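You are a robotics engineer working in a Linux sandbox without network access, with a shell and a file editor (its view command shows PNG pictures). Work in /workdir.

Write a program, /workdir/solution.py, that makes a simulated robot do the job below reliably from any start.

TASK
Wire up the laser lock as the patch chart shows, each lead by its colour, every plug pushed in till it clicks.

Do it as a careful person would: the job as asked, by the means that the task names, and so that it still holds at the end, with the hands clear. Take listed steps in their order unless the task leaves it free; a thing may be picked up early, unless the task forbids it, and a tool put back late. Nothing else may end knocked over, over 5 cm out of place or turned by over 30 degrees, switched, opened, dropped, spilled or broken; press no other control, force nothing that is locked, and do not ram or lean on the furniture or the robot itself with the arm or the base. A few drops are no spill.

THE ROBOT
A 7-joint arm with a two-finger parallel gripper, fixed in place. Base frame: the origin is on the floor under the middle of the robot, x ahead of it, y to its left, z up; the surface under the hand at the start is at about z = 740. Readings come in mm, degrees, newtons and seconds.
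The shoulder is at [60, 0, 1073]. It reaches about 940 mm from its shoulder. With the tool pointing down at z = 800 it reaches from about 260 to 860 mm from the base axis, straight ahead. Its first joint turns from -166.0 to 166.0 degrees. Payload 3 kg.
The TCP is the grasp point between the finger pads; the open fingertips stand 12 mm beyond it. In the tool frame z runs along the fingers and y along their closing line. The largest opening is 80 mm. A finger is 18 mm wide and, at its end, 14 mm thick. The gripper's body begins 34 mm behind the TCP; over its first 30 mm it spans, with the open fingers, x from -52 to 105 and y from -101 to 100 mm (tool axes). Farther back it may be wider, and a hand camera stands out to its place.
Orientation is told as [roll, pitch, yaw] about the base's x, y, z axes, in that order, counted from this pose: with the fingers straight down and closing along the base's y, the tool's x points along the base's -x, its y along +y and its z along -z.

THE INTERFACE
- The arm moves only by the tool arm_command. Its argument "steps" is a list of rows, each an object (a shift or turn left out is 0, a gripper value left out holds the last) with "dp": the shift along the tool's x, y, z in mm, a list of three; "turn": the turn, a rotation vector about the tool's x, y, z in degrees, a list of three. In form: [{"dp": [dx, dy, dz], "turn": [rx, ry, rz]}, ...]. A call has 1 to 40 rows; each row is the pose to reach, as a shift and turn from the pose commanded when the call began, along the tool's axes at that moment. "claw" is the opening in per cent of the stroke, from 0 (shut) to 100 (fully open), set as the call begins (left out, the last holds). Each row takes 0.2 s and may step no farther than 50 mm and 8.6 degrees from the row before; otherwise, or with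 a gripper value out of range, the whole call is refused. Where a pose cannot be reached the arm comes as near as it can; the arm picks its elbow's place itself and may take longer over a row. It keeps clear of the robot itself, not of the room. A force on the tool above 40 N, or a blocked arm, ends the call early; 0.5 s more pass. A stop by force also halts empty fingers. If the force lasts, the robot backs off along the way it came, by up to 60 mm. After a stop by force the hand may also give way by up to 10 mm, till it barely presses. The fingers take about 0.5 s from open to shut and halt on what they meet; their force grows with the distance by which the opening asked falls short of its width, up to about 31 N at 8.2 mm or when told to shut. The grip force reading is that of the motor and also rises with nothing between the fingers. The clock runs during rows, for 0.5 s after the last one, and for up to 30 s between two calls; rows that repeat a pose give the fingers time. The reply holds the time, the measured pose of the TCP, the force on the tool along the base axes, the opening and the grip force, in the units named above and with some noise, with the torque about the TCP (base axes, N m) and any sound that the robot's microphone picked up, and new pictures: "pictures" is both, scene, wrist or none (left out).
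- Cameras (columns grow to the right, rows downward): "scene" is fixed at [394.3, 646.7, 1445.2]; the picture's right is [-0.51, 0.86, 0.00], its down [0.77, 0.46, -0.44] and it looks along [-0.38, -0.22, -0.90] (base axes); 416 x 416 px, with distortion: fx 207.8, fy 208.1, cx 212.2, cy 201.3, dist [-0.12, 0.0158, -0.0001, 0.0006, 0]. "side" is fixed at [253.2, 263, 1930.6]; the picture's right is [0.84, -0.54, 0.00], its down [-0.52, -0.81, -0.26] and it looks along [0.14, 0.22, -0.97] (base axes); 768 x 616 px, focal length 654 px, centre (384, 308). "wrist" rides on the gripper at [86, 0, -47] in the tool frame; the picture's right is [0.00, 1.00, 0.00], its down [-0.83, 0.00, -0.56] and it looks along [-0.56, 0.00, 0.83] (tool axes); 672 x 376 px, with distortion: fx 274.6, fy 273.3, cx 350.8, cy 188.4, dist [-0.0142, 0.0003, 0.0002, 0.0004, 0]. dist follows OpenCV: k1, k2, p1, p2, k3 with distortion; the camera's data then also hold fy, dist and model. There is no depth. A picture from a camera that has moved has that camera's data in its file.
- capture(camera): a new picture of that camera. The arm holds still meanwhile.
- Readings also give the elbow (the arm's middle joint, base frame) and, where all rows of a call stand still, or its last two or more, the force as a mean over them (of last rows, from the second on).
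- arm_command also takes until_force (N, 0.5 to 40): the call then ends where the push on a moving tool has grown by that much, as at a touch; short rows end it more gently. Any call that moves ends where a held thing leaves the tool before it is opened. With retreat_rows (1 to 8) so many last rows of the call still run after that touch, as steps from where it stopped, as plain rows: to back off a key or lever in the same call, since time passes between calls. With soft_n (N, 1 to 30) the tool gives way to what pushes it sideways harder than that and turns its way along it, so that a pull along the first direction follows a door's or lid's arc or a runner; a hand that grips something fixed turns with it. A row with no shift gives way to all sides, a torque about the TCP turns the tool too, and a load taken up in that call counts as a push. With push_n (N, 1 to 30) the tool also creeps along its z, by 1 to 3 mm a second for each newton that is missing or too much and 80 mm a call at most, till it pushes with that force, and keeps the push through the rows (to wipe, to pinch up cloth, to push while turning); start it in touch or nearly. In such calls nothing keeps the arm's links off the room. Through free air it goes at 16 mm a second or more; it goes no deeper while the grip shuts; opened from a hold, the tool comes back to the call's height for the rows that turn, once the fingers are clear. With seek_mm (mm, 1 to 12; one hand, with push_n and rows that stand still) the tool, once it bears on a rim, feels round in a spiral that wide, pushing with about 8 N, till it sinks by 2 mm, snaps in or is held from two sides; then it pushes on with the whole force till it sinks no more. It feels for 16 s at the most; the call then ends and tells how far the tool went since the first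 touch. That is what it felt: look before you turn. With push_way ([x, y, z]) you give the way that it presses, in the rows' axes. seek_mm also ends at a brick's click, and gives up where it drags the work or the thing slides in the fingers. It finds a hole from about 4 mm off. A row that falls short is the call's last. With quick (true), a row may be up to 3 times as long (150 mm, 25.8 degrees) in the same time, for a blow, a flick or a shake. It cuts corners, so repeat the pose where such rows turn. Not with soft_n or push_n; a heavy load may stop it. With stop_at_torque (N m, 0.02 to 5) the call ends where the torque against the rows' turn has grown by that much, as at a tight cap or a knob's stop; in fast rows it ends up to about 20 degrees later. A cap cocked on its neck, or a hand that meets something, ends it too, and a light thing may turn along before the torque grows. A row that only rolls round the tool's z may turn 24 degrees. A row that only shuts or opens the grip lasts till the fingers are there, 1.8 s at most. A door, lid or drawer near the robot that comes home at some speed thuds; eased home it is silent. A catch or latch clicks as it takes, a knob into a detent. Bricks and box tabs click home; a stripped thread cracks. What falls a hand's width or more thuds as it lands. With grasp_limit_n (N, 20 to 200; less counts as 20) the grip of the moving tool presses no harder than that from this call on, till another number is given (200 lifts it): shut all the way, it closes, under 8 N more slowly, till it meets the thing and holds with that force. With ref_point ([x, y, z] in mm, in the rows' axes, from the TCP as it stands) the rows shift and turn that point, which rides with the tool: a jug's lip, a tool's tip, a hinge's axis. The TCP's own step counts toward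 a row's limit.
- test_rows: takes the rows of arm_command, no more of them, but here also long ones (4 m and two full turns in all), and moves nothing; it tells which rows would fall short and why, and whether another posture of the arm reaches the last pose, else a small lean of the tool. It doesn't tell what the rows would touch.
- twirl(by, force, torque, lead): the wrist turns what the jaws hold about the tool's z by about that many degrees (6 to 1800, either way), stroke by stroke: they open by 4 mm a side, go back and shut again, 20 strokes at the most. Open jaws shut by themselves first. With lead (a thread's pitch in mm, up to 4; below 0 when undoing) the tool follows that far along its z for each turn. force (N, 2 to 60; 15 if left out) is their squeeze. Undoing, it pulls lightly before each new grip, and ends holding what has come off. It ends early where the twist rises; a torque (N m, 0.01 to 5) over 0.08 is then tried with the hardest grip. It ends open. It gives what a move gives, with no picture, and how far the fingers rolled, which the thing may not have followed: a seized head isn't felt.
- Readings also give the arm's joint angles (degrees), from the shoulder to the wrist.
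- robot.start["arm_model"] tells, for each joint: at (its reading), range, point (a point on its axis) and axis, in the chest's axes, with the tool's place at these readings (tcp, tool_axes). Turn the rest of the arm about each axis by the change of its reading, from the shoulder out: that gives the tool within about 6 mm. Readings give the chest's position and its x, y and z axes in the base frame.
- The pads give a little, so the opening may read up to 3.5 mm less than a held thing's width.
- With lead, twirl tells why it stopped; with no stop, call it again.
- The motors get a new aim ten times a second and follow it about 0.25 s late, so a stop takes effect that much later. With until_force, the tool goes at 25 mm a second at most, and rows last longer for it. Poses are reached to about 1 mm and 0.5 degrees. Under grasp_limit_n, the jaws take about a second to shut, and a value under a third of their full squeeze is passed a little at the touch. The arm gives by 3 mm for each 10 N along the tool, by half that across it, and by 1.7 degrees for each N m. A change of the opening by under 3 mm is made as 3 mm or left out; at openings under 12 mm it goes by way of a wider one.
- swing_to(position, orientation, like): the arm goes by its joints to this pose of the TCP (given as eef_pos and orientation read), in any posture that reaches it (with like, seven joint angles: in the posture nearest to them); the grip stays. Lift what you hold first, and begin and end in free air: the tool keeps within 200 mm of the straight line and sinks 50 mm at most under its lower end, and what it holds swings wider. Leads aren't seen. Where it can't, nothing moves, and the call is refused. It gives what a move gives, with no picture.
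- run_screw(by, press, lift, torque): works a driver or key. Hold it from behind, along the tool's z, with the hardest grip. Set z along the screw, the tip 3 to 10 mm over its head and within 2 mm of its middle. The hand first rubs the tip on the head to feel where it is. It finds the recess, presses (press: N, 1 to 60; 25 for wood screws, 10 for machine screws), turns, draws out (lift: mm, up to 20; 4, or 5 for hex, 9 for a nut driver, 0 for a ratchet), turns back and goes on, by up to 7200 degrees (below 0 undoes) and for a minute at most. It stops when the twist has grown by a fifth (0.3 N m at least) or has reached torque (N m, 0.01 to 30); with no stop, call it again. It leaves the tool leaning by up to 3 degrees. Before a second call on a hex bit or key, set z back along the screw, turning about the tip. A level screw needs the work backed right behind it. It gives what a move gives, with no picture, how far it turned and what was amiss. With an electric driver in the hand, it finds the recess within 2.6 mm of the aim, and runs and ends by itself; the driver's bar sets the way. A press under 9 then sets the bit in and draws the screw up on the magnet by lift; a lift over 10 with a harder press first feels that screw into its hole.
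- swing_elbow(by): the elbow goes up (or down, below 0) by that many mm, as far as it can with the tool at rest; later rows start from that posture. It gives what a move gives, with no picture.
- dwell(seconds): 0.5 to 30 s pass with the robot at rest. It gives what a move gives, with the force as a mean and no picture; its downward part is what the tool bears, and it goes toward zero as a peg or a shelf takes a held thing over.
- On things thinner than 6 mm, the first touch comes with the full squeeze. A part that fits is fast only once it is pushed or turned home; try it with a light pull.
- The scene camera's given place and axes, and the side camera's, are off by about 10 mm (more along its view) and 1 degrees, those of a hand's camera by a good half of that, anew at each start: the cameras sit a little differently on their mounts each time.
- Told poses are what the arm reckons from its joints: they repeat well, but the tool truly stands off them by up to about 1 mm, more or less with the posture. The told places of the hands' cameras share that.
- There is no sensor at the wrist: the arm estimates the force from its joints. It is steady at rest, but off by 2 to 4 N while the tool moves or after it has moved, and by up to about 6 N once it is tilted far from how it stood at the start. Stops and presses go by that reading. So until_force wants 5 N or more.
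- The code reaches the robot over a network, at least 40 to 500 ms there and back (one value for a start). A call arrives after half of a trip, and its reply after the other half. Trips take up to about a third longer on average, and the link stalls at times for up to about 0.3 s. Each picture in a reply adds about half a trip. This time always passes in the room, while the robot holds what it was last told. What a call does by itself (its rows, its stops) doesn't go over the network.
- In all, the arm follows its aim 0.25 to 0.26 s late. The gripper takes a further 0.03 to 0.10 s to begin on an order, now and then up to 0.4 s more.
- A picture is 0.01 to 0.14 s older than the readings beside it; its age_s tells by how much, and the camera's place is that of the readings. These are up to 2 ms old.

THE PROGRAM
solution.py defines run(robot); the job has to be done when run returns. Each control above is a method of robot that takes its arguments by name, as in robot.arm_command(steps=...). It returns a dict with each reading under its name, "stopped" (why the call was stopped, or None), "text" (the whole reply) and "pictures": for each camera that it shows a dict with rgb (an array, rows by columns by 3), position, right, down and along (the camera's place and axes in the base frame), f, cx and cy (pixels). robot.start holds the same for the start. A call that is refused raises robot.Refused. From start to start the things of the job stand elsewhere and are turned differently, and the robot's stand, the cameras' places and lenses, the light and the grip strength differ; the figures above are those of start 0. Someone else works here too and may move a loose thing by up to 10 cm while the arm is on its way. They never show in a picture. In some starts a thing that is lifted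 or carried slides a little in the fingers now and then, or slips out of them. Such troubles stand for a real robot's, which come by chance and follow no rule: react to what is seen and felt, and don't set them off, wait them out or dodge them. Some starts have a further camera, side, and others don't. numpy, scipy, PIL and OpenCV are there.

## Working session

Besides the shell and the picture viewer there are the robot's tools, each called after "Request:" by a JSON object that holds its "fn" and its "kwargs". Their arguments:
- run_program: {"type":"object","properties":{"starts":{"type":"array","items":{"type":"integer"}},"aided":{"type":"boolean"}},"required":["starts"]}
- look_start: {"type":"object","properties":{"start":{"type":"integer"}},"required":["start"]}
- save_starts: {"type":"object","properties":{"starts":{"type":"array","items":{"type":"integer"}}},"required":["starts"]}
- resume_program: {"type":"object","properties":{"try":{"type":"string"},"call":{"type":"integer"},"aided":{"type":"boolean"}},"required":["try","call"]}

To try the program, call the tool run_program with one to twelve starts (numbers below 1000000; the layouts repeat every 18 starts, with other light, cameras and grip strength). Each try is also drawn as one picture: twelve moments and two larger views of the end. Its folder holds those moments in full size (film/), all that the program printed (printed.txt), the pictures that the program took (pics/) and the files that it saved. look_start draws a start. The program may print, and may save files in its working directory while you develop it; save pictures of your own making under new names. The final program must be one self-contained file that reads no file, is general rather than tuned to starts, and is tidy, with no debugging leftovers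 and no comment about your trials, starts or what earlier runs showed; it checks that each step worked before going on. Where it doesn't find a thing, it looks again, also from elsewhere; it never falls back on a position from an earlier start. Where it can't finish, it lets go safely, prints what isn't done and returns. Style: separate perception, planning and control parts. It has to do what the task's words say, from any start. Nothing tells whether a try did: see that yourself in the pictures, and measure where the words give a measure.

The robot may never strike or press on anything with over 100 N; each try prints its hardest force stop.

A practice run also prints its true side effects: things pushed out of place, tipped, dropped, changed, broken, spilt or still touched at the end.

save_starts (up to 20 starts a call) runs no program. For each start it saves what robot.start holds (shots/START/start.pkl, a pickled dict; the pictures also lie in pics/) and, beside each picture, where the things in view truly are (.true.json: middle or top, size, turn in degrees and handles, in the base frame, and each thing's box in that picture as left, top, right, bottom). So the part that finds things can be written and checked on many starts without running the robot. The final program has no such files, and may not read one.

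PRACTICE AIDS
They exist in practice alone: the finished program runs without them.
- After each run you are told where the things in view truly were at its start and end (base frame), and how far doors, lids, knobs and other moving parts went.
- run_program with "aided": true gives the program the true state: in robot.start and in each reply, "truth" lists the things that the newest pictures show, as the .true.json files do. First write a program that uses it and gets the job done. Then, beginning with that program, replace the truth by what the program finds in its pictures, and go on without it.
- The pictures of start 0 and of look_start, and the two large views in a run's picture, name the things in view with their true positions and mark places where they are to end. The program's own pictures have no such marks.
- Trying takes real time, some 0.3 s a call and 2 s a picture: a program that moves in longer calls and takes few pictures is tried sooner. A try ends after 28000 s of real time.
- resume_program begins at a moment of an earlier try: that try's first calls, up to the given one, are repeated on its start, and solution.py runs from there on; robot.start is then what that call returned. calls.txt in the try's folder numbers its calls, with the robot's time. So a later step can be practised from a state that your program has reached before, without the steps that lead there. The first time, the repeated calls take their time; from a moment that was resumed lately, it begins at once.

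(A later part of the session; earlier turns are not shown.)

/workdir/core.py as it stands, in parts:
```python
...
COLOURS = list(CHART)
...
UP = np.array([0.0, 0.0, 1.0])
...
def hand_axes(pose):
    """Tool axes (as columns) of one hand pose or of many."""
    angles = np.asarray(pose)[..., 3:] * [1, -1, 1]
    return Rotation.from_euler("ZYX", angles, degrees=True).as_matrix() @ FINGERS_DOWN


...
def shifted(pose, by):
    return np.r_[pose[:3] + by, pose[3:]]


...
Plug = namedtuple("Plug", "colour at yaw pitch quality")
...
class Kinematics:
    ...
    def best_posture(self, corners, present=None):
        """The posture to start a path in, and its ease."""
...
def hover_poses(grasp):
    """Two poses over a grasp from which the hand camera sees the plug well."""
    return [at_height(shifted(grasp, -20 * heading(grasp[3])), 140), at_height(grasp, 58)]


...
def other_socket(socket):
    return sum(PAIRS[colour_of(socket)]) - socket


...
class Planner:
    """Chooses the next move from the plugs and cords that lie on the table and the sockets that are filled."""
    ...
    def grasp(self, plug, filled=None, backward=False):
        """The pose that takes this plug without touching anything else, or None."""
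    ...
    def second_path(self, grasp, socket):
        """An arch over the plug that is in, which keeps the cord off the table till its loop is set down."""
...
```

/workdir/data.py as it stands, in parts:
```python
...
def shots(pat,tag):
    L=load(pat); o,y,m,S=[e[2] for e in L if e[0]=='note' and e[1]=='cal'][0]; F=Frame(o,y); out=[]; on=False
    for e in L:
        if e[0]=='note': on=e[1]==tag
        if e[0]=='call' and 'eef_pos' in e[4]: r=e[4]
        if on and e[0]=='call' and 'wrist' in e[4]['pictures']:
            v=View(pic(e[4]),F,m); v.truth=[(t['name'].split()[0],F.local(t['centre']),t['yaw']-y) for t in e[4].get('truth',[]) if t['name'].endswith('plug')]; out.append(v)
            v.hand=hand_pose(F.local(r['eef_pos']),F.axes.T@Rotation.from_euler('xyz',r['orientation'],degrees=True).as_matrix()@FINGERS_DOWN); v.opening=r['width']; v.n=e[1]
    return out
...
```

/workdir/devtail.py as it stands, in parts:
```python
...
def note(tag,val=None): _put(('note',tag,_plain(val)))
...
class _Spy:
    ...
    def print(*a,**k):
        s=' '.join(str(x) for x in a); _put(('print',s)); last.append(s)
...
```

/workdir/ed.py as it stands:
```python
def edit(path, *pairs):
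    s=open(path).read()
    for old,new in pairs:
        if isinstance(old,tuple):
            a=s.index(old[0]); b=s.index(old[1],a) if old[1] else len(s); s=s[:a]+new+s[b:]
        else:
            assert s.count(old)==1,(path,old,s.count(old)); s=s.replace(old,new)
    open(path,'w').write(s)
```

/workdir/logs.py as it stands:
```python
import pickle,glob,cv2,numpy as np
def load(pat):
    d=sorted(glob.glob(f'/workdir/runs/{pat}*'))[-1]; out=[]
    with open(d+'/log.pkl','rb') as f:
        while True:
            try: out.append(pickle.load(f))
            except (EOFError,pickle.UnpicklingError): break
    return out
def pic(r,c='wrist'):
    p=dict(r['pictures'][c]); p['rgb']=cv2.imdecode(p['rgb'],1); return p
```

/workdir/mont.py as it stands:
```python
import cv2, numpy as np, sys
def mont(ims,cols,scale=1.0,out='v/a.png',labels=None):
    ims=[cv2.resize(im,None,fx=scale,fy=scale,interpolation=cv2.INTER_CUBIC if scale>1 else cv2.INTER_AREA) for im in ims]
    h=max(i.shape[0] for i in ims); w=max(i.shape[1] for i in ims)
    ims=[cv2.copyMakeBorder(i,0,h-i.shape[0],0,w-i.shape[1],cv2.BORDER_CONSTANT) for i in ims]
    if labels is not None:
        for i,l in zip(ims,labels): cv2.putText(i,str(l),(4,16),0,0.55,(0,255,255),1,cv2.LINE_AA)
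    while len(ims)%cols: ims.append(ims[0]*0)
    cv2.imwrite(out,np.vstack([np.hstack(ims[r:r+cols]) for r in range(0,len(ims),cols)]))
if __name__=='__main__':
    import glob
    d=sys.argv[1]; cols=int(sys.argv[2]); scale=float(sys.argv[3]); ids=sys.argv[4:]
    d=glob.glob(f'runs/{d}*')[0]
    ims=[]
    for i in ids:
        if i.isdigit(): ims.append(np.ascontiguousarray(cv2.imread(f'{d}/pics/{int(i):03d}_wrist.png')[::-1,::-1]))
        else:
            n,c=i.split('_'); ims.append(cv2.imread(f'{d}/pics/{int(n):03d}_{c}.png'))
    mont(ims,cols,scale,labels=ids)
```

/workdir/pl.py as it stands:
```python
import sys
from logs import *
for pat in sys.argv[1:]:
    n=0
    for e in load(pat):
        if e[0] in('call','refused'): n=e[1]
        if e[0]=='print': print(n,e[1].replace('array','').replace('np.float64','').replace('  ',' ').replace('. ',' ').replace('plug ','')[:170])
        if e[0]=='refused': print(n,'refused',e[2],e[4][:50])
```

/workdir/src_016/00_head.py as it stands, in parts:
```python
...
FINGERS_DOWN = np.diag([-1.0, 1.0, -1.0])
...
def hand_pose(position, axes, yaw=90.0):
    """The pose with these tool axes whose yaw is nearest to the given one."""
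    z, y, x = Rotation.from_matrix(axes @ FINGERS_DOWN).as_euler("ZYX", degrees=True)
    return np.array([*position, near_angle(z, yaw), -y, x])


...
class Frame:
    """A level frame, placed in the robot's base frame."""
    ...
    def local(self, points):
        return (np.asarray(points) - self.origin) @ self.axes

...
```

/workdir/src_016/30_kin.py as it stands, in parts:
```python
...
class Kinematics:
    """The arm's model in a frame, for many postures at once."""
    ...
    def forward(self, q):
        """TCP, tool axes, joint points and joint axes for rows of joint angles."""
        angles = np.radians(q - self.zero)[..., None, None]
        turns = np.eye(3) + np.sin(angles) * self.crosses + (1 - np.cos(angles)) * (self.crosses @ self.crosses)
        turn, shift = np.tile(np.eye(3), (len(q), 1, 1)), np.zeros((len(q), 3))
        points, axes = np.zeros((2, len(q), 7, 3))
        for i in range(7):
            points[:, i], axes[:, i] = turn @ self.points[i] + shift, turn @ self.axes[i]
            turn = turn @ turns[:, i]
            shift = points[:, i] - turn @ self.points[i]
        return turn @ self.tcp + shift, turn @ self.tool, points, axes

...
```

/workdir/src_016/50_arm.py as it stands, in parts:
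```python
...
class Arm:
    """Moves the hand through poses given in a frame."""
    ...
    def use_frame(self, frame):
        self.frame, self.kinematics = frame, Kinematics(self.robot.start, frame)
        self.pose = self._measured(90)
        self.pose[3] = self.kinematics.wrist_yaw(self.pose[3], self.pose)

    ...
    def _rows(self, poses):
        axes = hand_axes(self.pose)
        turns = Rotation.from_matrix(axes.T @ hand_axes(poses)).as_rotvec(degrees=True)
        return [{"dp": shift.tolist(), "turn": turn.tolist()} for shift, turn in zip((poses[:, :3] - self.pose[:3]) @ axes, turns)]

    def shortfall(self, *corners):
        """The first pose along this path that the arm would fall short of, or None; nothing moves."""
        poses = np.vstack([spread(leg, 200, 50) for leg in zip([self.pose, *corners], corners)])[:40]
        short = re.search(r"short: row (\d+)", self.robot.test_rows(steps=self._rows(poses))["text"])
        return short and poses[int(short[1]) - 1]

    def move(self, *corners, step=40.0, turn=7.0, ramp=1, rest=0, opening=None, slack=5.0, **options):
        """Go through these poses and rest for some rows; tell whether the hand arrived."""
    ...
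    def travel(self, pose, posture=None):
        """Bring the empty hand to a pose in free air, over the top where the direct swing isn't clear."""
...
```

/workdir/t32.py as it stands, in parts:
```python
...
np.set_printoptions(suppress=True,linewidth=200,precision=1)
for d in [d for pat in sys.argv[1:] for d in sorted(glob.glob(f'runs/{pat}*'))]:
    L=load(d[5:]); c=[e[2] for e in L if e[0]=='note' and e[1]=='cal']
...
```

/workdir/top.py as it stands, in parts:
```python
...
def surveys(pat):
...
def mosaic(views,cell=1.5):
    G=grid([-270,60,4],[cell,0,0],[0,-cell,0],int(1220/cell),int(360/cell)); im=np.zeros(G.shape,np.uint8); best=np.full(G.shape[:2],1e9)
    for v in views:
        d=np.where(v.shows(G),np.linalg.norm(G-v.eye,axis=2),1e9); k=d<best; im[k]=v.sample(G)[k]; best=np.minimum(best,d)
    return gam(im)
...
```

```bash
cd /workdir && for s in 155 156 160; do echo "=== $s"; python3 pl.py 016_start$s | grep -v "measured\|gripped\|push.*snap\|far " | cut -c1-130; done
```

```text
=== 155
36 cal [604.3 48.6 739.9] [0.08 0.31]
55 blue clicked into MIXER ERR 114.8
71 blue clicked into SERVO IN 144.1
86  rake green [ 20 -43  6.] 177 0 [ 52 -36 18 87 26  0.] [ 52 -153.] [ 0.1 -0.2 0.2]
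108 red clicked into MIXER SIG 227.5
124 red clicked into DETECTOR OUT 260.3
146 green clicked into MIXER MON 312.8
162 green clicked into SCOPE Y 345.9
173 trying again: the white is not where it was 366.9
187 trying again: the white is not where it was 394.9
210 orange clicked into LASER CUR 448.2
226 orange clicked into SERVO FAST 479.4
241  rake yellow [ 815 -138  6.] -4 0 [ 783 -124  18  76  26  0.] [ 783 -191.] [ 0  0.1 -0.7]
265 yellow clicked into SCOPE X 561.9
281 yellow clicked into DETECTOR MON 592.7
296  rake purple [720 -86  6.] -2 0 [689 -74 17 88 20  0.] [ 689 -173.] [ 0.5 -0.4 0.7]
321 purple clicked into CLOCK MOD 677.4
337 purple clicked into LASER MOD 706.4
359 black clicked into LASER PZT 756.6
375 black clicked into SERVO SLOW 791.0
384 trying again: no can be taken 806.4
393 trying again: no can be taken 823.1
402 trying again: no can be taken 835.9
411 trying again: no can be taken 849.9
420 trying again: no can be taken 861.9
429 trying again: no can be taken 877.1
438 trying again: no can be taken 890.4
447 trying again: no can be taken 904.1
448 filled 14
=== 156
26 cal [-98.2 603.8 739.6] [0.12 0.32]
47 yellow clicked into DETECTOR MON 101.3
72  pulled pop 11.5 None
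77 yellow clicked into SCOPE X 171.5
88  pulled pop 11.7 None
93 yellow clicked into DETECTOR MON 214.1
104  pulled pop 11.7 None
109 yellow clicked into SCOPE X 257.3
125 yellow clicked into DETECTOR MON 290.9
142  rake black [-90 -85  6.] 167 0 [-57 -82 17 77 20  0.] [ -35 -157.] [-0.1 -0 -0.1]
165 black clicked into LASER PZT 384.3
183 black clicked into SERVO SLOW 419.6
217 trying again: no room for a finger behind the orange 500.7
233 trying again: no room for a finger behind the orange 535.1
247 trying again: no room for a finger behind the orange 565.1
263 trying again: no room for a finger behind the orange 598.3
279 trying again: no room for a finger behind the orange 634.9
304 blue clicked into SERVO IN 699.7
322 blue clicked into MIXER ERR 736.4
339  rake purple [751 -76  6.] -3 0 [720 -64 17 87 20  0.] [ 720 -173.] [0.4 0.2 0.2]
363 purple clicked into LASER MOD 825.3
381 purple clicked into CLOCK MOD 860.7
398  rake green [206 -35  6.] 351 78 [229 -31 18 81 30  0.] [ 229 -181.] [-0.3 0.2 0.8]
419 orange clicked into LASER CUR 953.0
435 orange clicked into SERVO FAST 985.7
459 red clicked into MIXER SIG 1047.9
475 red clicked into DETECTOR OUT 1080.8
497 green clicked into MIXER MON 1136.2
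513 green clicked into SCOPE Y 1169.5
525  barred [784 -27 18 88 26  0.]
525 trying again: the arm would not get behind the white 1188.9
540  barred [753 -91 17 117 15  0.]
540 trying again: the arm would not get behind the white 1215.4
550 trying again: no can be taken 1233.5
559 trying again: no can be taken 1246.8
568 trying again: no can be taken 1262.1
577 trying again: no can be taken 1276.0
586 trying again: no can be taken 1290.5
595 trying again: no can be taken 1303.7
596 filled 14
=== 160
26 cal [-98.4 654.3 739.6] [0.14 0.37]
47 red clicked into MIXER SIG 95.8
63 red clicked into DETECTOR OUT 126.1
78  rake white [321 -72  6.] 195 0 [348 -54 17 105 20  0.] [ 348 -167.] [-0.3 0.3 0.1]
100 blue clicked into MIXER ERR 211.5
118  push 10 0 0.2 None [ 0.5 -5.5 1.9] [-0.7 -5  4.4] 12.2
121  push 10 2.2 0.2 None [ 0.2 -4  2.3] [ 2.4 -5  2.1] 12.2
124  push 10 4.5 0.2 None [ 0.4 -4.1 3.1] [ 2.3 -6.7 -0.3] 12.2
127  push 10 -2.2 0.2 None [ 1 -6.3 -2.9] [ 1.2 -4.6 1 ] 12.2
130  push 10 1.25 0.2 None [ 2 -5.7 1.2] [ 0.2 -3  1.7] 12.2
133  push 10 0.75 0.2 None [-2 -6  0.9] [-0.7 -3.9 2.1] 12.2
137 trying again: the did not click into SERVO IN 281.9
153 blue clicked into SERVO IN 312.3
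176 black clicked into SERVO SLOW 372.3
192 black clicked into LASER PZT 403.7
204  barred [ 145 -169 410  23  6  0.]
204 trying again: the arm would not get through with the white 428.5
227 white clicked into MIXER REF 484.4
243 white clicked into CLOCK REF 515.9
267  push 1 0 0.1 None [ 0.1 -2.5 -0.4] [-0.4 -1.9 -1.3] 11.5
270 yellow clicked into DETECTOR MON 577.2
286 yellow clicked into SCOPE X 607.6
303  rake green [-120 -72  6.] 185 0 [-90 -59 17 95 20  0.] [ -90 -172.] [0.1 0.1 0 ]
327 green clicked into MIXER MON 690.5
345 green clicked into SCOPE Y 723.9
361 trying again: the fingers did not get down to the purple 748.1
378  rake orange [-55 -42  6.] 192 78 [-80 -27 17 92 20  0.] [ -80 -170.] [ 0.1 1 -0.1]
389  barred [ 411 -169 410  23  6  0.]
389 trying again: the arm would not get through with the orange 799.5
402  barred [ 278 -169 410  23  6  0.]
402 trying again: the arm would not get through with the orange 820.4
425 purple clicked into CLOCK MOD 873.7
441 purple clicked into LASER MOD 905.1
450 trying again: no can be taken 918.6
459 trying again: no can be taken 931.7
468 trying again: no can be taken 946.2
477 trying again: no can be taken 958.2
486 trying again: no can be taken 971.4
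495 trying again: no can be taken 984.8
504 trying again: no can be taken 998.0
513 trying again: no can be taken 1011.5
514 filled 14
```

```bash
cd /workdir && cat > t33.py <<'E'
from data import *
import sys,glob
np.set_printoptions(suppress=True,linewidth=220,precision=0)
for d in [d for pat in sys.argv[1:] for d in sorted(glob.glob(f'runs/{pat}*'))]:
    L=load(d[5:]); c=[e[2] for e in L if e[0]=='note' and e[1]=='cal']
    if not c: continue
    F=Frame(*c[0][:2]); K=Kinematics(L[0][1],F)
    for e in L:
        if e[0]=='call' and 'eef_pos' in e[4]: r=e[4]
        if e[0]=='call' and e[2]=='test_rows': t=e
        if e[0]=='print' and 'barred' in e[1]:
            p=hand_pose(F.local(r['eef_pos']),F.axes.T@Rotation.from_euler('xyz',r['orientation'],degrees=True).as_matrix()@FINGERS_DOWN)
            print(d[-3:],t[1],K.shoulder[:2],K.mast[:2],e[1],p,np.array(r['joint angles']),len(t[3]['steps']),t[4]['text'][:330].replace('\n',' '))
E
python3 t33.py 016
```

```text
150 135 [ 208. -605.] [ -12. -440.]   barred [ 809. -169.  410.  157.    6.    0.] [-143.  -90.  140.  169.   21.   -0.] [ 67.  42.  55. 120. -38.  26. -26.] 18 would fall short: row 9 (row 9: the arm is stretched; short by 10.0 mm and 0.0 degrees; another posture of the arm reaches the last pose)
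151 37 [ 209. -604.] [ -11. -439.]   barred [ 808. -169.  410.  157.    6.    0.] [ -46. -141.  140.  178.   21.    0.] [ 86.  15.  31. 137.  30.  23. -90.] 17 would fall short: row 8 (row 8: the arm is stretched; short by 5.0 mm and 0.0 degrees; another posture of the arm reaches the last pose)
152 309 [ 391. -611.] [ 119. -650.]   barred [ -19. -169.  355.   23.    6.    0.] [  62. -170.  140.  206.   21.    0.] [ 116.   23.  -39.  125.   52.   47. -122.] 17 would fall short: row 9, 10, 11, 12, 13 (row 9: joint 7 at its end (1 is at the shoulder); short by 34.0 mm and 1.0 degrees; another posture of the arm reaches the last pose)
152 324 [ 391. -611.] [ 119. -650.]   barred [-120. -157.  410.   20.    6.    0.] [  64. -170.  140.  206.   21.    0.] [  89.   18.  -11.  127.   40.   40. -114.] 17 would fall short: row 8, 9, 10, 11, 12 (row 8: joint 7 at its end (1 is at the shoulder); short by 1.0 mm and 6.0 degrees; another posture of the arm reaches the last pose)
154 92 [ 108. -555.] [-112. -390.]   barred [ 527. -144.  410.  163.    6.    0.] [ 616. -149.  140.  -21.   21.    0.] [ 42.  29.  -1. 111. -33.  34.  88.] 17 would fall short: row 8, 9, 10, 11, 12, 13, 14, 15, 16, 17 (row 8: joint 2, 7 at its end (1 is at the shoulder); short by 8.0 mm and 78.0 degrees; another posture of the arm reaches the last pose)
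156 525 [ 158. -604.] [ -62. -439.]   barred [784. -27.  18.  88.  26.   0.] [785. -47. 140.  88.  26.   0.] [ 29.  62.  18.  57.   6.  46. -57.] 3 would fall short: row 1 (row 1: the arm is stretched; short by 7.0 mm and 0.0 degrees; another posture of the arm reaches the last pose)
156 540 [ 158. -604.] [ -62. -439.]   barred [753. -91.  17. 117.  15.   0.] [757. -60. 140. 108.  20.  -0.] [ 30.  61.  15.  56.   7.  58. -75.] 3 would fall short: row 2, 3 (row 2: joint 2, 4 at its end (1 is at the shoulder); short by 18.0 mm and 2.0 degrees; another posture of the arm reaches the last pose)
157 325 [ 191. -512.] [ -81. -551.]   barred [585. -71. 190. 139.  10.   0.] [  34. -197.  140.  -35.   21.    0.] [  78.   -2.   -3.  152.  -12.   50. -196.] 18 would fall short: row 14 (row 14: joint 7 at its end (1 is at the shoulder); short by 43.0 mm and 198.0 degrees; another posture of the arm reaches the last pose)
157 338 [ 191. -512.] [ -81. -551.]   barred [ 313. -169.  410.  109.    6.    0.] [  35. -197.  140.  -36.   21.    0.] [  81.   -2.   -7.  152.  -11.   50. -196.] 20 would fall short: row 9, 10, 11, 12, 13, 14, 15, 16, 17, 18, 19, 20 (row 9: joint 2, 7 at its end (1 is at the shoulder); short by 26.0 mm and 115.0 degrees; another posture of the arm reaches the last pose)
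157 351 [ 191. -512.] [ -81. -551.]   barred [ 218. -169.  410.  110.    6.    0.] [  34. -197.  140.  -34.   21.    0.] [  81.   -2.   -6.  152.  -12.   50. -196.] 20 would fall short: row 9, 10, 11, 12, 13, 14, 15, 16, 17, 18, 19, 20 (row 9: joint 2, 7 at its end (1 is at the shoulder); short by 17.0 mm and 100.0 degrees; another posture of the arm reaches the last pose)
158 332 [ 392. -611.] [ 119. -650.]   barred [ 338. -169.  410.  157.    6.    0.] [ 795. -190.  140.  -24.   21.   -0.] [ 36.  24. -32. 124. -16.  30.  89.] 17 would fall short: row 8, 9, 10, 11, 12, 13, 14, 15, 16, 17 (row 8: the arm would meet the robot's body; short by 57.0 mm and 140.0 degrees; another posture of the arm reaches the last pose)
158 426 [ 392. -611.] [ 119. -650.]   barred [  33. -146.  335.   23.    6.    0.] [ -82. -179.  140.  206.   21.    0.] [  99.   29.  -10.  110.   39.   41. -100.] 17 would fall short: row 10, 11, 12, 13 (row 10: joint 7 at its end (1 is at the shoulder); short by 40.0 mm and 0.0 degrees; another posture of the arm reaches the last pose)
158 441 [ 392. -611.] [ 119. -650.]   barred [-112. -169.  410.   23.    6.    0.] [ -83. -179.  140.  204.   21.   -0.] [ 90.  28.   0. 111.  34.  38. -96.] 17 would fall short: row 8, 9, 10, 11, 12, 13 (row 8: joint 7 at its end (1 is at the shoulder); short by 0.0 mm and 6.0 degrees; another posture of the arm reaches the last pose)
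159 346 [ 159. -604.] [ -61. -439.]   barred [-107. -171.  410.  180.    6.    0.] [ 363. -189.  140.  164.   21.    0.] [ 111.   14.  -52.  138.   44.   49. -139.] 13 would fall short: row 6 (row 6: the arm would meet the robot's body; short by 19.0 mm and 1.0 degrees; another posture of the arm reaches the last pose)
160 204 [ 159. -654.] [ -61. -489.]   barred [ 145. -169.  410.   23.    6.    0.] [ 354. -178.  140.  207.   21.    0.] [  60.   19.    5.  121.   13.   57. -152.] 17 would fall short: row 8, 9, 10, 11, 12, 13 (row 8: joint 2, 7 at its end (1 is at the shoulder); short by 4.0 mm and 27.0 degrees; another posture of the arm reaches the last pose)
160 389 [ 159. -654.] [ -61. -489.]   barred [ 411. -169.  410.   23.    6.    0.] [ -25. -178.  140.  207.   21.    0.] [ 102.   14.    5.  131.   29.   43. -124.] 17 would fall short: row 8, 9, 10, 11, 12, 13 (row 8: joint 2, 7 at its end (1 is at the shoulder); short by 25.0 mm and 61.0 degrees; another posture of the arm reaches the last pose)
160 402 [ 159. -654.] [ -61. -489.]   barred [ 278. -169.  410.   23.    6.    0.] [ -26. -178.  140.  208.   21.   -0.] [ 102.   14.    4.  131.   30.   43. -125.] 17 would fall short: row 8, 9, 10, 11, 12, 13 (row 8: joint 2, 7 at its end (1 is at the shoulder); short by 12.0 mm and 43.0 degrees; another posture of the arm reaches the last pose)
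```

```bash
cd /workdir && python3 top.py 016_start155 30 390
```

```text
(no output)
```

View /workdir/v/a.png

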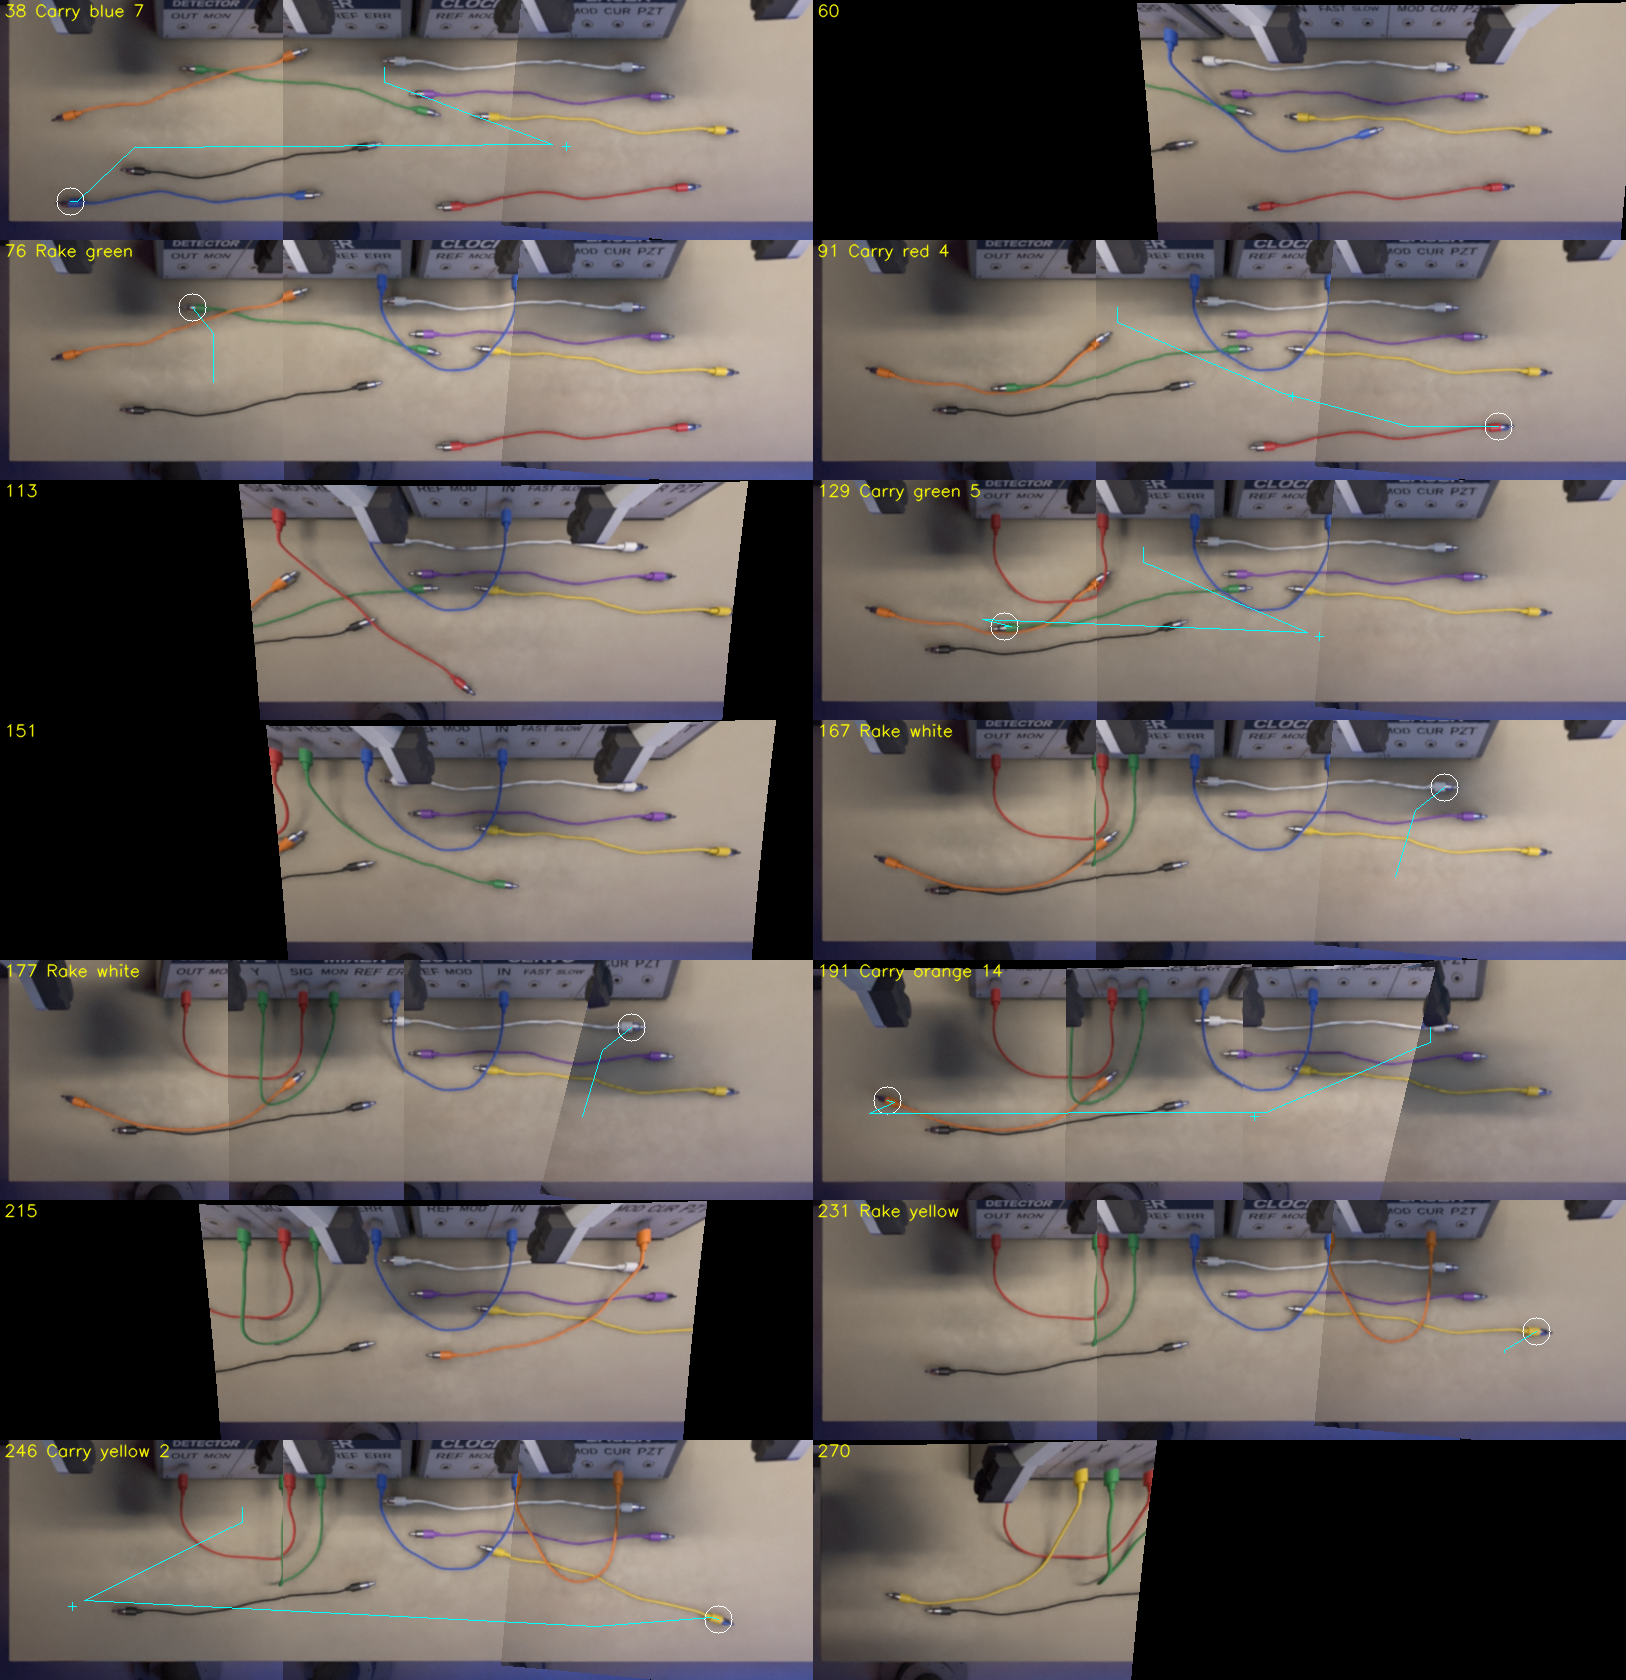

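```bash
cd /workdir && python3 - <<'E'
from top import *
ims=[];lab=[]
px=lambda p:(int((p[0]+270)/1.5),int((60-p[1])/1.5))
for pat,ns in (('016_start156',(28,130,188,222,284,327,386,518)),('016_start160',(28,349,366,382,406,443))):
    SS,S,F,L=surveys(pat); SS=[s for s in SS if s[0] and s[1]]
    for n in ns:
        views,plan=min(SS,key=lambda s:abs(s[0][0].n-n)); im=mosaic(views); t=pat[-3:]+' '+str(views[0].n)
        for p in plan[0]: cv2.circle(im,px(p['at']),3,(0,0,0))
        if plan[1]:
            m=plan[1]; cv2.circle(im,px(m['plug']['at']),14,(255,255,255)); t+=f" {m['_']} {m['plug']['colour']} {m.get('socket','')}"
            P=m.get('path') or m.get('stroke'); cv2.polylines(im,[np.array([px(m['plug']['at'])]+[px(p) for p in P])],False,(255,255,0))
        ims.append(im); lab.append(t)
mont(ims,2,labels=lab)
E
```

```text
(no output)
```

View /workdir/v/a.png

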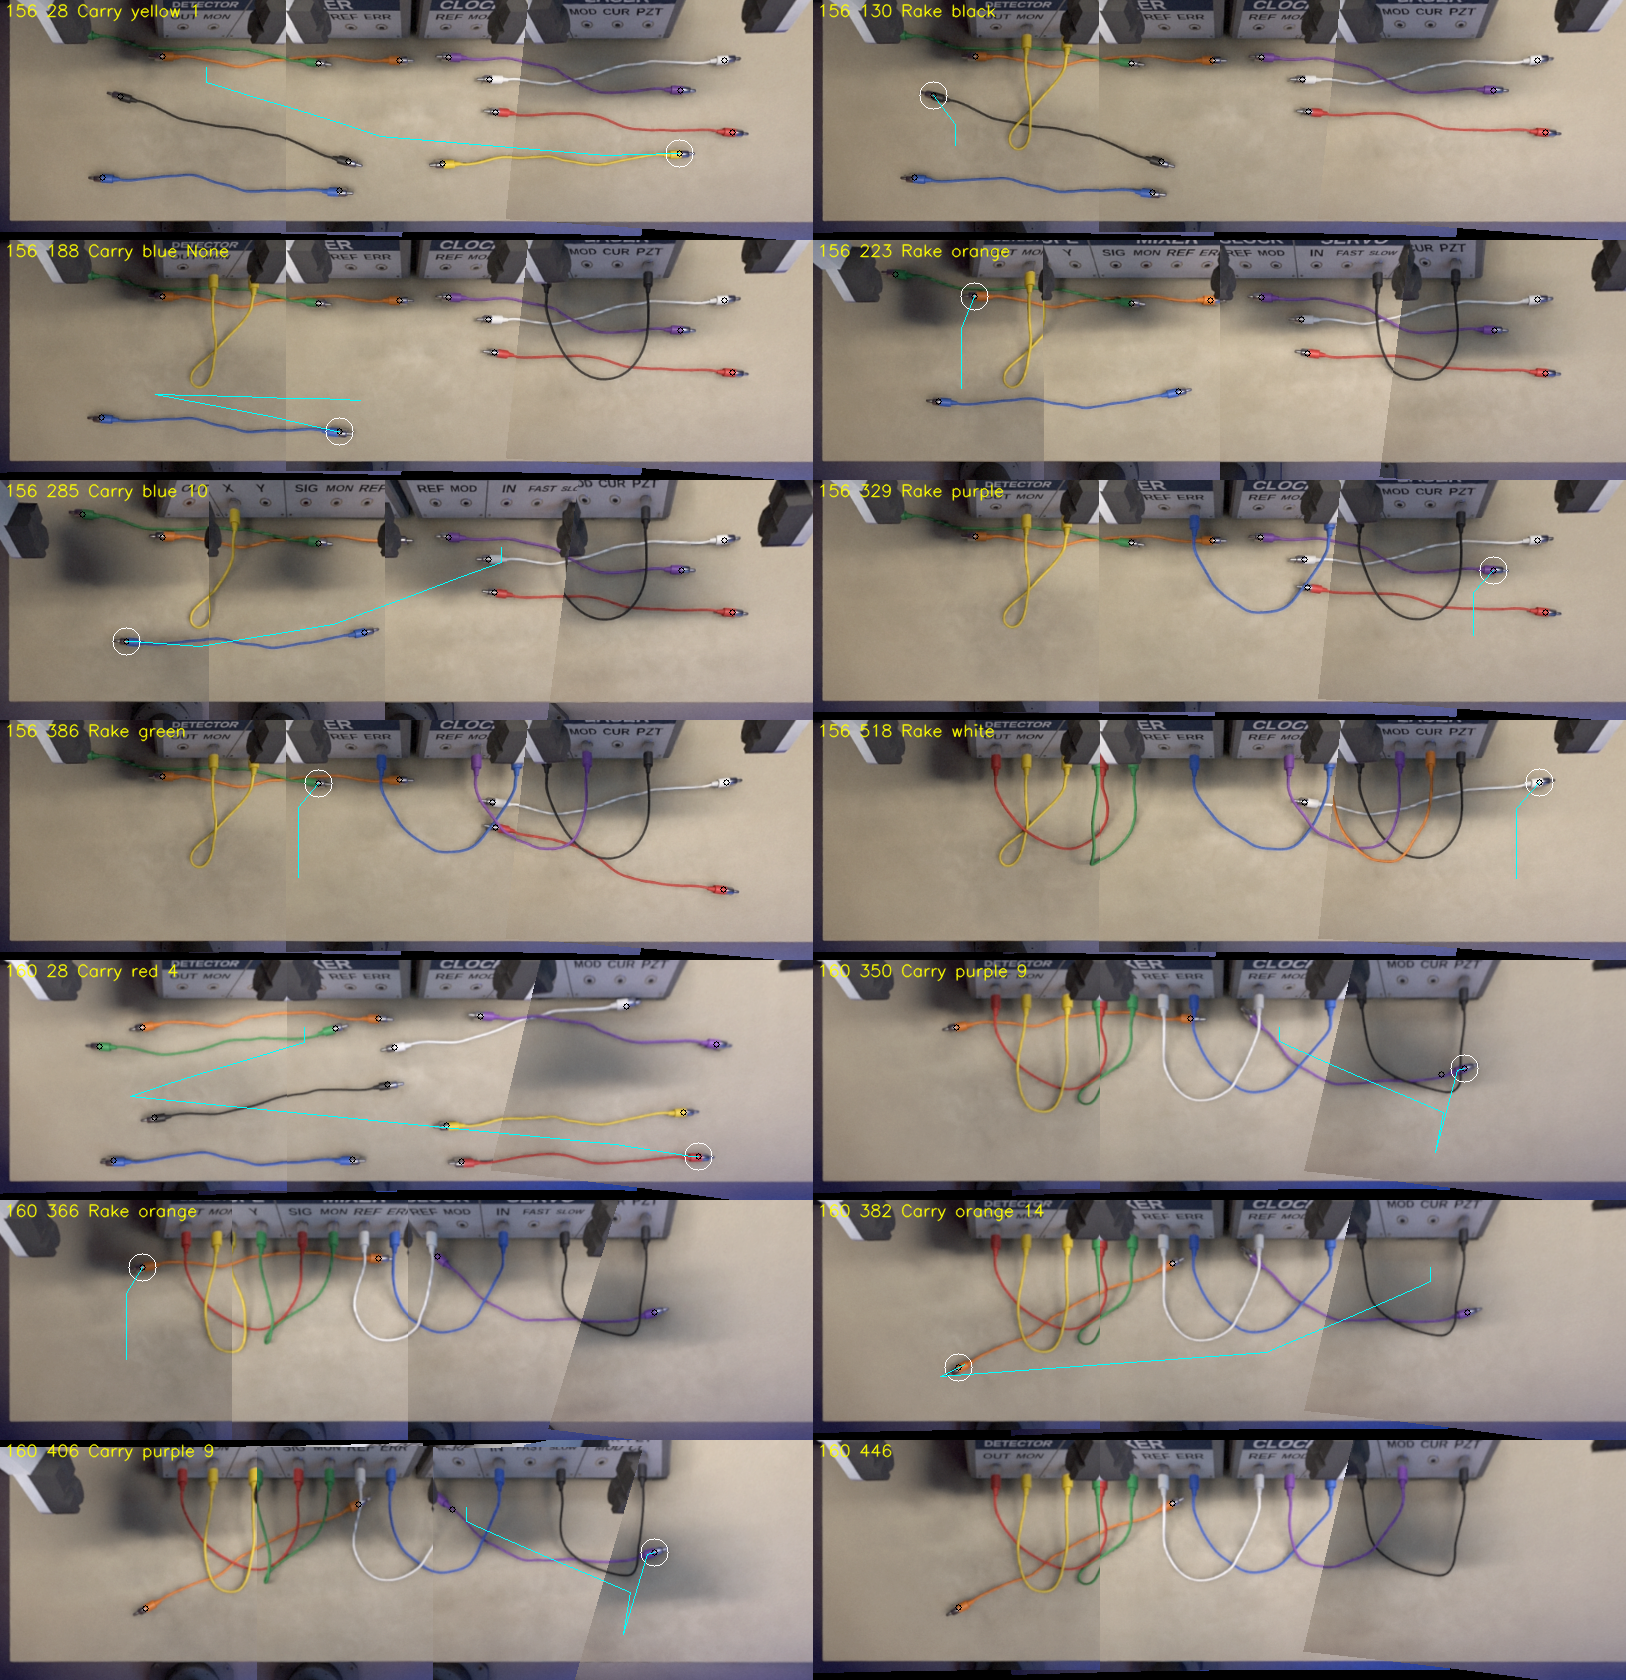

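```bash
cd /workdir && cat build.sh && python3 - <<'E'
from ed import edit
edit('src/50_arm.py',('''        turns = Rotation.from_matrix(axes.T @ hand_axes(poses)).as_rotvec(degrees=True)
''','''        turns = Rotation.from_matrix(axes.T @ hand_axes(poses)).as_rotvec(degrees=True)
        for before, turn in zip(turns, turns[1:]):
            if np.linalg.norm(turn - before) > 180:         # go on past half a turn, not back the other way
                turn *= 1 - 360 / np.linalg.norm(turn)
'''))
from data import *
cal={}
for s in (149,150,157,160,156):
    L=load(f'016_start{s}'); o,y,m,S=[e[2] for e in L if e[0]=='note' and e[1]=='cal'][0]
    cal[tuple(np.round(L[0][1]['eef_pos']).tolist())]=(s,o.tolist(),float(y),S.tolist())
open('exp_tail.py','w').write('CAL='+repr(cal)+'''
CASES={150:[('red',0,267,-204,334),('red',0,286,-133,-1),('red',4,467,-165,346),('yellow',2,363,-180,352),('yellow',1,282,-233,337),('red',4,-90,-160,191),('yellow',2,-180,-170,195),('yellow',1,300,-200,320)],
149:[('red',4,-83,-158,191),('red',0,278,-157,353),('red',0,243,-236,330),('red',0,258,-209,342),('red',4,-64,-185,180),('yellow',2,-180,-170,195),('yellow',2,363,-180,352),('red',0,225,-256,330)],
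157:[('yellow',2,358,-162,4),('yellow',1,303,-189,-8),('yellow',2,358,-179,330),('yellow',1,305,-189,340),('yellow',1,308,-168,317),('yellow',2,-180,-170,195),('red',4,-83,-158,191),('red',0,243,-236,330)]}
def run(robot):
    s,o,y,S=min(CAL.items(),key=lambda kv:np.linalg.norm(np.array(kv[0])-robot.start['eef_pos']))[1]
    S=np.array(S); note('cal',(np.array(o),y,np.zeros(6),S))
    arm=Arm(robot); arm.use_frame(Frame(o,y)); K=arm.kinematics; P=Planner(K,S); P.cords={c:KDTree(np.zeros((0,2))) for c in COLOURS}
    for col,sock,u,v,yaw in CASES[s]:
        P.filled={sock}; p=Plug(col,np.array([u,v,6.5]),yaw,0,1); P.plugs=[p]; g=shifted(P.grasp(p),14*UP)
        path=P.second_path(g,other_socket(sock)); hov=hover_poses(g)
        q,ease=K.best_posture([*hov,g,*path])
        try: arm.travel(hov[0],np.clip(q,*K.limits))
        except Trouble as t: print('case',col,u,v,yaw,'ease',round(ease),t); continue
        short=arm.shortfall(g,*path); note('case',(col,sock,u,v,yaw,ease,q,[g,*path]))
        ok=[arm.move(c,step=25) for c in [g,*path]]
        print('case',col,u,v,yaw,'ease',round(ease),'short',None if short is None else short.round(),''.join(str(int(k)) for k in ok))
        arm.move(shifted(arm.pose,[0,-60,120]))
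''')
E
./build.sh && cat core.py exp_tail.py devtail.py > solution.py && echo "TAIL=9" >> solution.py
```

```text
#!/bin/bash
cd /workdir; cat src/*.py > core.py
if [ "$1" = final ]; then cp core.py solution.py; else cat core.py devtail.py > solution.py; fi
python3 -c "import solution"
```

Request:
{"fn": "run_program", "kwargs": {"starts": [149,150,157], "aided": true}}

```text
start 149: the program ran to its end; ended at 164 s after 89 calls; force stops 0; side effects: none; picture: runs/017_start149/film.png
truly, at the start (base frame, mm): red coaxial lead middle [642.0, -168.0, 743.0]; red plug middle [519.0, -42.0, 746.0], turned -135.0 degrees; red plug middle [764.0, -295.0, 746.0], turned 43.0 degrees; yellow coaxial lead middle [692.0, -135.0, 743.0]; yellow plug middle [548.0, -35.0, 746.0], turned 61.0 degrees; yellow plug middle [824.0, -252.0, 746.0], turned -132.0 degrees; green coaxial lead middle [377.0, 359.0, 743.0]; green plug middle [270.0, 499.0, 746.0], turned 42.0 degrees; green plug middle [481.0, 216.0, 746.0], turned -140.0 degrees; white coaxial lead middle [643.0, -61.0, 743.0]; white plug middle [521.0, 66.0, 746.0], turned 43.0 degrees; white plug middle [766.0, -187.0, 746.0], turned -133.0 degrees; blue coaxial lead middle [264.0, 192.0, 743.0]; blue plug middle [141.0, 318.0, 746.0], turned -135.0 degrees; blue plug middle [386.0, 65.0, 746.0], turned 43.0 degrees; purple coaxial lead middle [741.0, -16.0, 743.0]
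truly, at the end (base frame, mm): red coaxial lead middle [642.0, -168.0, 743.0]; red plug middle [519.0, -42.0, 746.0], turned -135.0 degrees; red plug middle [764.0, -295.0, 746.0], turned 43.0 degrees; yellow coaxial lead middle [692.0, -135.0, 743.0]; yellow plug middle [548.0, -35.0, 746.0], turned 61.0 degrees; yellow plug middle [824.0, -252.0, 746.0], turned -132.0 degrees; green coaxial lead middle [377.0, 359.0, 743.0]; green plug middle [270.0, 499.0, 746.0], turned 42.0 degrees; green plug middle [481.0, 216.0, 746.0], turned -140.0 degrees; white coaxial lead middle [643.0, -61.0, 743.0]; white plug middle [521.0, 66.0, 746.0], turned 43.0 degrees; white plug middle [766.0, -187.0, 746.0], turned -133.0 degrees; blue coaxial lead middle [264.0, 192.0, 743.0]; blue plug middle [141.0, 318.0, 746.0], turned -135.0 degrees; blue plug middle [386.0, 65.0, 746.0], turned 43.0 degrees; purple coaxial lead middle [741.0, -16.0, 743.0]
case red -83 -158 191 ease -43 short None 111111111
case red 278 -157 353 ease -4 short None 111111111
case red 243 -236 330 ease -12 short None 111111111
case red 258 -209 342 ease -2 short None 111111111
case red -64 -185 180 ease -15 short None 111111111
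case yellow -180 -170 195 ease 11 short None 111111111
case yellow 363 -180 352 ease 6 short None 111111111
case red 225 -256 330 ease -27 the arm found no way to a pose
wall 170 cpu 2

start 150: the program ran to its end; ended at 129 s after 95 calls; force stops 0; side effects: none; picture: runs/017_start150/film.png
truly, at the start (base frame, mm): red coaxial lead middle [466.0, 364.0, 743.0]; red plug middle [290.0, 366.0, 746.0], turned -90.0 degrees; red plug middle [642.0, 360.0, 746.0], turned 88.0 degrees; yellow coaxial lead middle [494.0, 479.0, 743.0]; yellow plug middle [327.0, 522.0, 746.0], turned -119.0 degrees; yellow plug middle [667.0, 494.0, 746.0], turned 99.0 degrees; green coaxial lead middle [-128.0, 582.0, 743.0]; green plug middle [-303.0, 602.0, 746.0], turned -97.0 degrees; green plug middle [47.0, 560.0, 746.0], turned 82.0 degrees; white coaxial lead middle [353.0, 543.0, 743.0]; white plug middle [178.0, 524.0, 746.0], turned -84.0 degrees; white plug middle [528.0, 560.0, 746.0], turned 95.0 degrees; blue coaxial lead middle [-91.0, 397.0, 743.0]; blue plug middle [-267.0, 389.0, 746.0], turned -87.0 degrees; blue plug middle [85.0, 403.0, 746.0], turned 91.0 degrees; purple coaxial lead middle [334.0, 439.0, 744.0]
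truly, at the end (base frame, mm): red coaxial lead middle [466.0, 364.0, 743.0]; red plug middle [290.0, 366.0, 746.0], turned -90.0 degrees; red plug middle [642.0, 360.0, 746.0], turned 88.0 degrees; yellow coaxial lead middle [494.0, 479.0, 743.0]; yellow plug middle [327.0, 522.0, 746.0], turned -119.0 degrees; yellow plug middle [667.0, 494.0, 746.0], turned 99.0 degrees; green coaxial lead middle [-128.0, 582.0, 743.0]; green plug middle [-303.0, 602.0, 746.0], turned -97.0 degrees; green plug middle [47.0, 560.0, 746.0], turned 82.0 degrees; white coaxial lead middle [353.0, 543.0, 743.0]; white plug middle [178.0, 524.0, 746.0], turned -84.0 degrees; white plug middle [528.0, 560.0, 746.0], turned 95.0 degrees; blue coaxial lead middle [-91.0, 397.0, 743.0]; blue plug middle [-267.0, 389.0, 746.0], turned -87.0 degrees; blue plug middle [85.0, 403.0, 746.0], turned 91.0 degrees; purple coaxial lead middle [334.0, 439.0, 744.0]
case red 267 -204 334 ease -14 short [ 258. -199.   31.  -26.   21.    0.] 001111111
case red 286 -133 -1 ease 5 short None 111111111
case red 467 -165 346 ease 4 short None 111111111
case yellow 363 -180 352 ease 0 short [ 40. -63.  89.  90.  21.   0.] 111111111
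case yellow 282 -233 337 ease -19 short [ 272. -229.   31.  -23.   21.    0.] 011111111
case red -90 -160 191 ease 23 short None 111111111
case yellow -180 -170 195 ease 14 short None 111111111
case yellow 300 -200 320 ease -17 the arm found no way to a pose
wall 161 cpu 2

start 157: the program ran to its end; ended at 177 s after 102 calls; force stops 0; side effects: none; picture: runs/017_start157/film.png
truly, at the start (base frame, mm): red coaxial lead middle [520.0, -38.0, 743.0]; red plug middle [402.0, 92.0, 746.0], turned -137.0 degrees; red plug middle [638.0, -170.0, 746.0], turned 41.0 degrees; yellow coaxial lead middle [583.0, 138.0, 743.0]; yellow plug middle [466.0, 270.0, 746.0], turned 42.0 degrees; yellow plug middle [702.0, 8.0, 746.0], turned -137.0 degrees; green coaxial lead middle [270.0, 455.0, 743.0]; green plug middle [133.0, 566.0, 746.0], turned 58.0 degrees; green plug middle [389.0, 326.0, 746.0], turned -138.0 degrees; white coaxial lead middle [603.0, 0.0, 743.0]; white plug middle [482.0, 128.0, 746.0], turned -137.0 degrees; white plug middle [723.0, -129.0, 746.0], turned 42.0 degrees; blue coaxial lead middle [145.0, 305.0, 743.0]; blue plug middle [14.0, 423.0, 746.0], turned -131.0 degrees; blue plug middle [275.0, 186.0, 746.0], turned 47.0 degrees; purple coaxial lead middle [695.0, 52.0, 743.0]
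truly, at the end (base frame, mm): red coaxial lead middle [520.0, -38.0, 743.0]; red plug middle [402.0, 92.0, 746.0], turned -137.0 degrees; red plug middle [638.0, -170.0, 746.0], turned 41.0 degrees; yellow coaxial lead middle [583.0, 138.0, 743.0]; yellow plug middle [466.0, 270.0, 746.0], turned 42.0 degrees; yellow plug middle [702.0, 8.0, 746.0], turned -137.0 degrees; green coaxial lead middle [270.0, 455.0, 743.0]; green plug middle [133.0, 566.0, 746.0], turned 58.0 degrees; green plug middle [389.0, 326.0, 746.0], turned -138.0 degrees; white coaxial lead middle [603.0, 0.0, 743.0]; white plug middle [482.0, 128.0, 746.0], turned -137.0 degrees; white plug middle [723.0, -129.0, 746.0], turned 42.0 degrees; blue coaxial lead middle [145.0, 305.0, 743.0]; blue plug middle [14.0, 423.0, 746.0], turned -131.0 degrees; blue plug middle [275.0, 186.0, 746.0], turned 47.0 degrees; purple coaxial lead middle [695.0, 52.0, 743.0]
case yellow 358 -162 4 ease -10 short None 111111111
case yellow 303 -189 -8 ease -25 short None 111111111
case yellow 358 -179 330 ease -17 short [ 170. -130.  230.   30.    8.    0.] 111000111
case yellow 305 -189 340 ease -24 short None 111111111
case yellow 308 -168 317 ease -26 short [ 173. -132.  190.  -10.   10.    0.] 111000111
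case yellow -180 -170 195 ease 16 short None 111111111
case red -83 -158 191 ease 15 short None 111111111
case red 243 -236 330 ease -37 short None 111111111
wall 218 cpu 2
```

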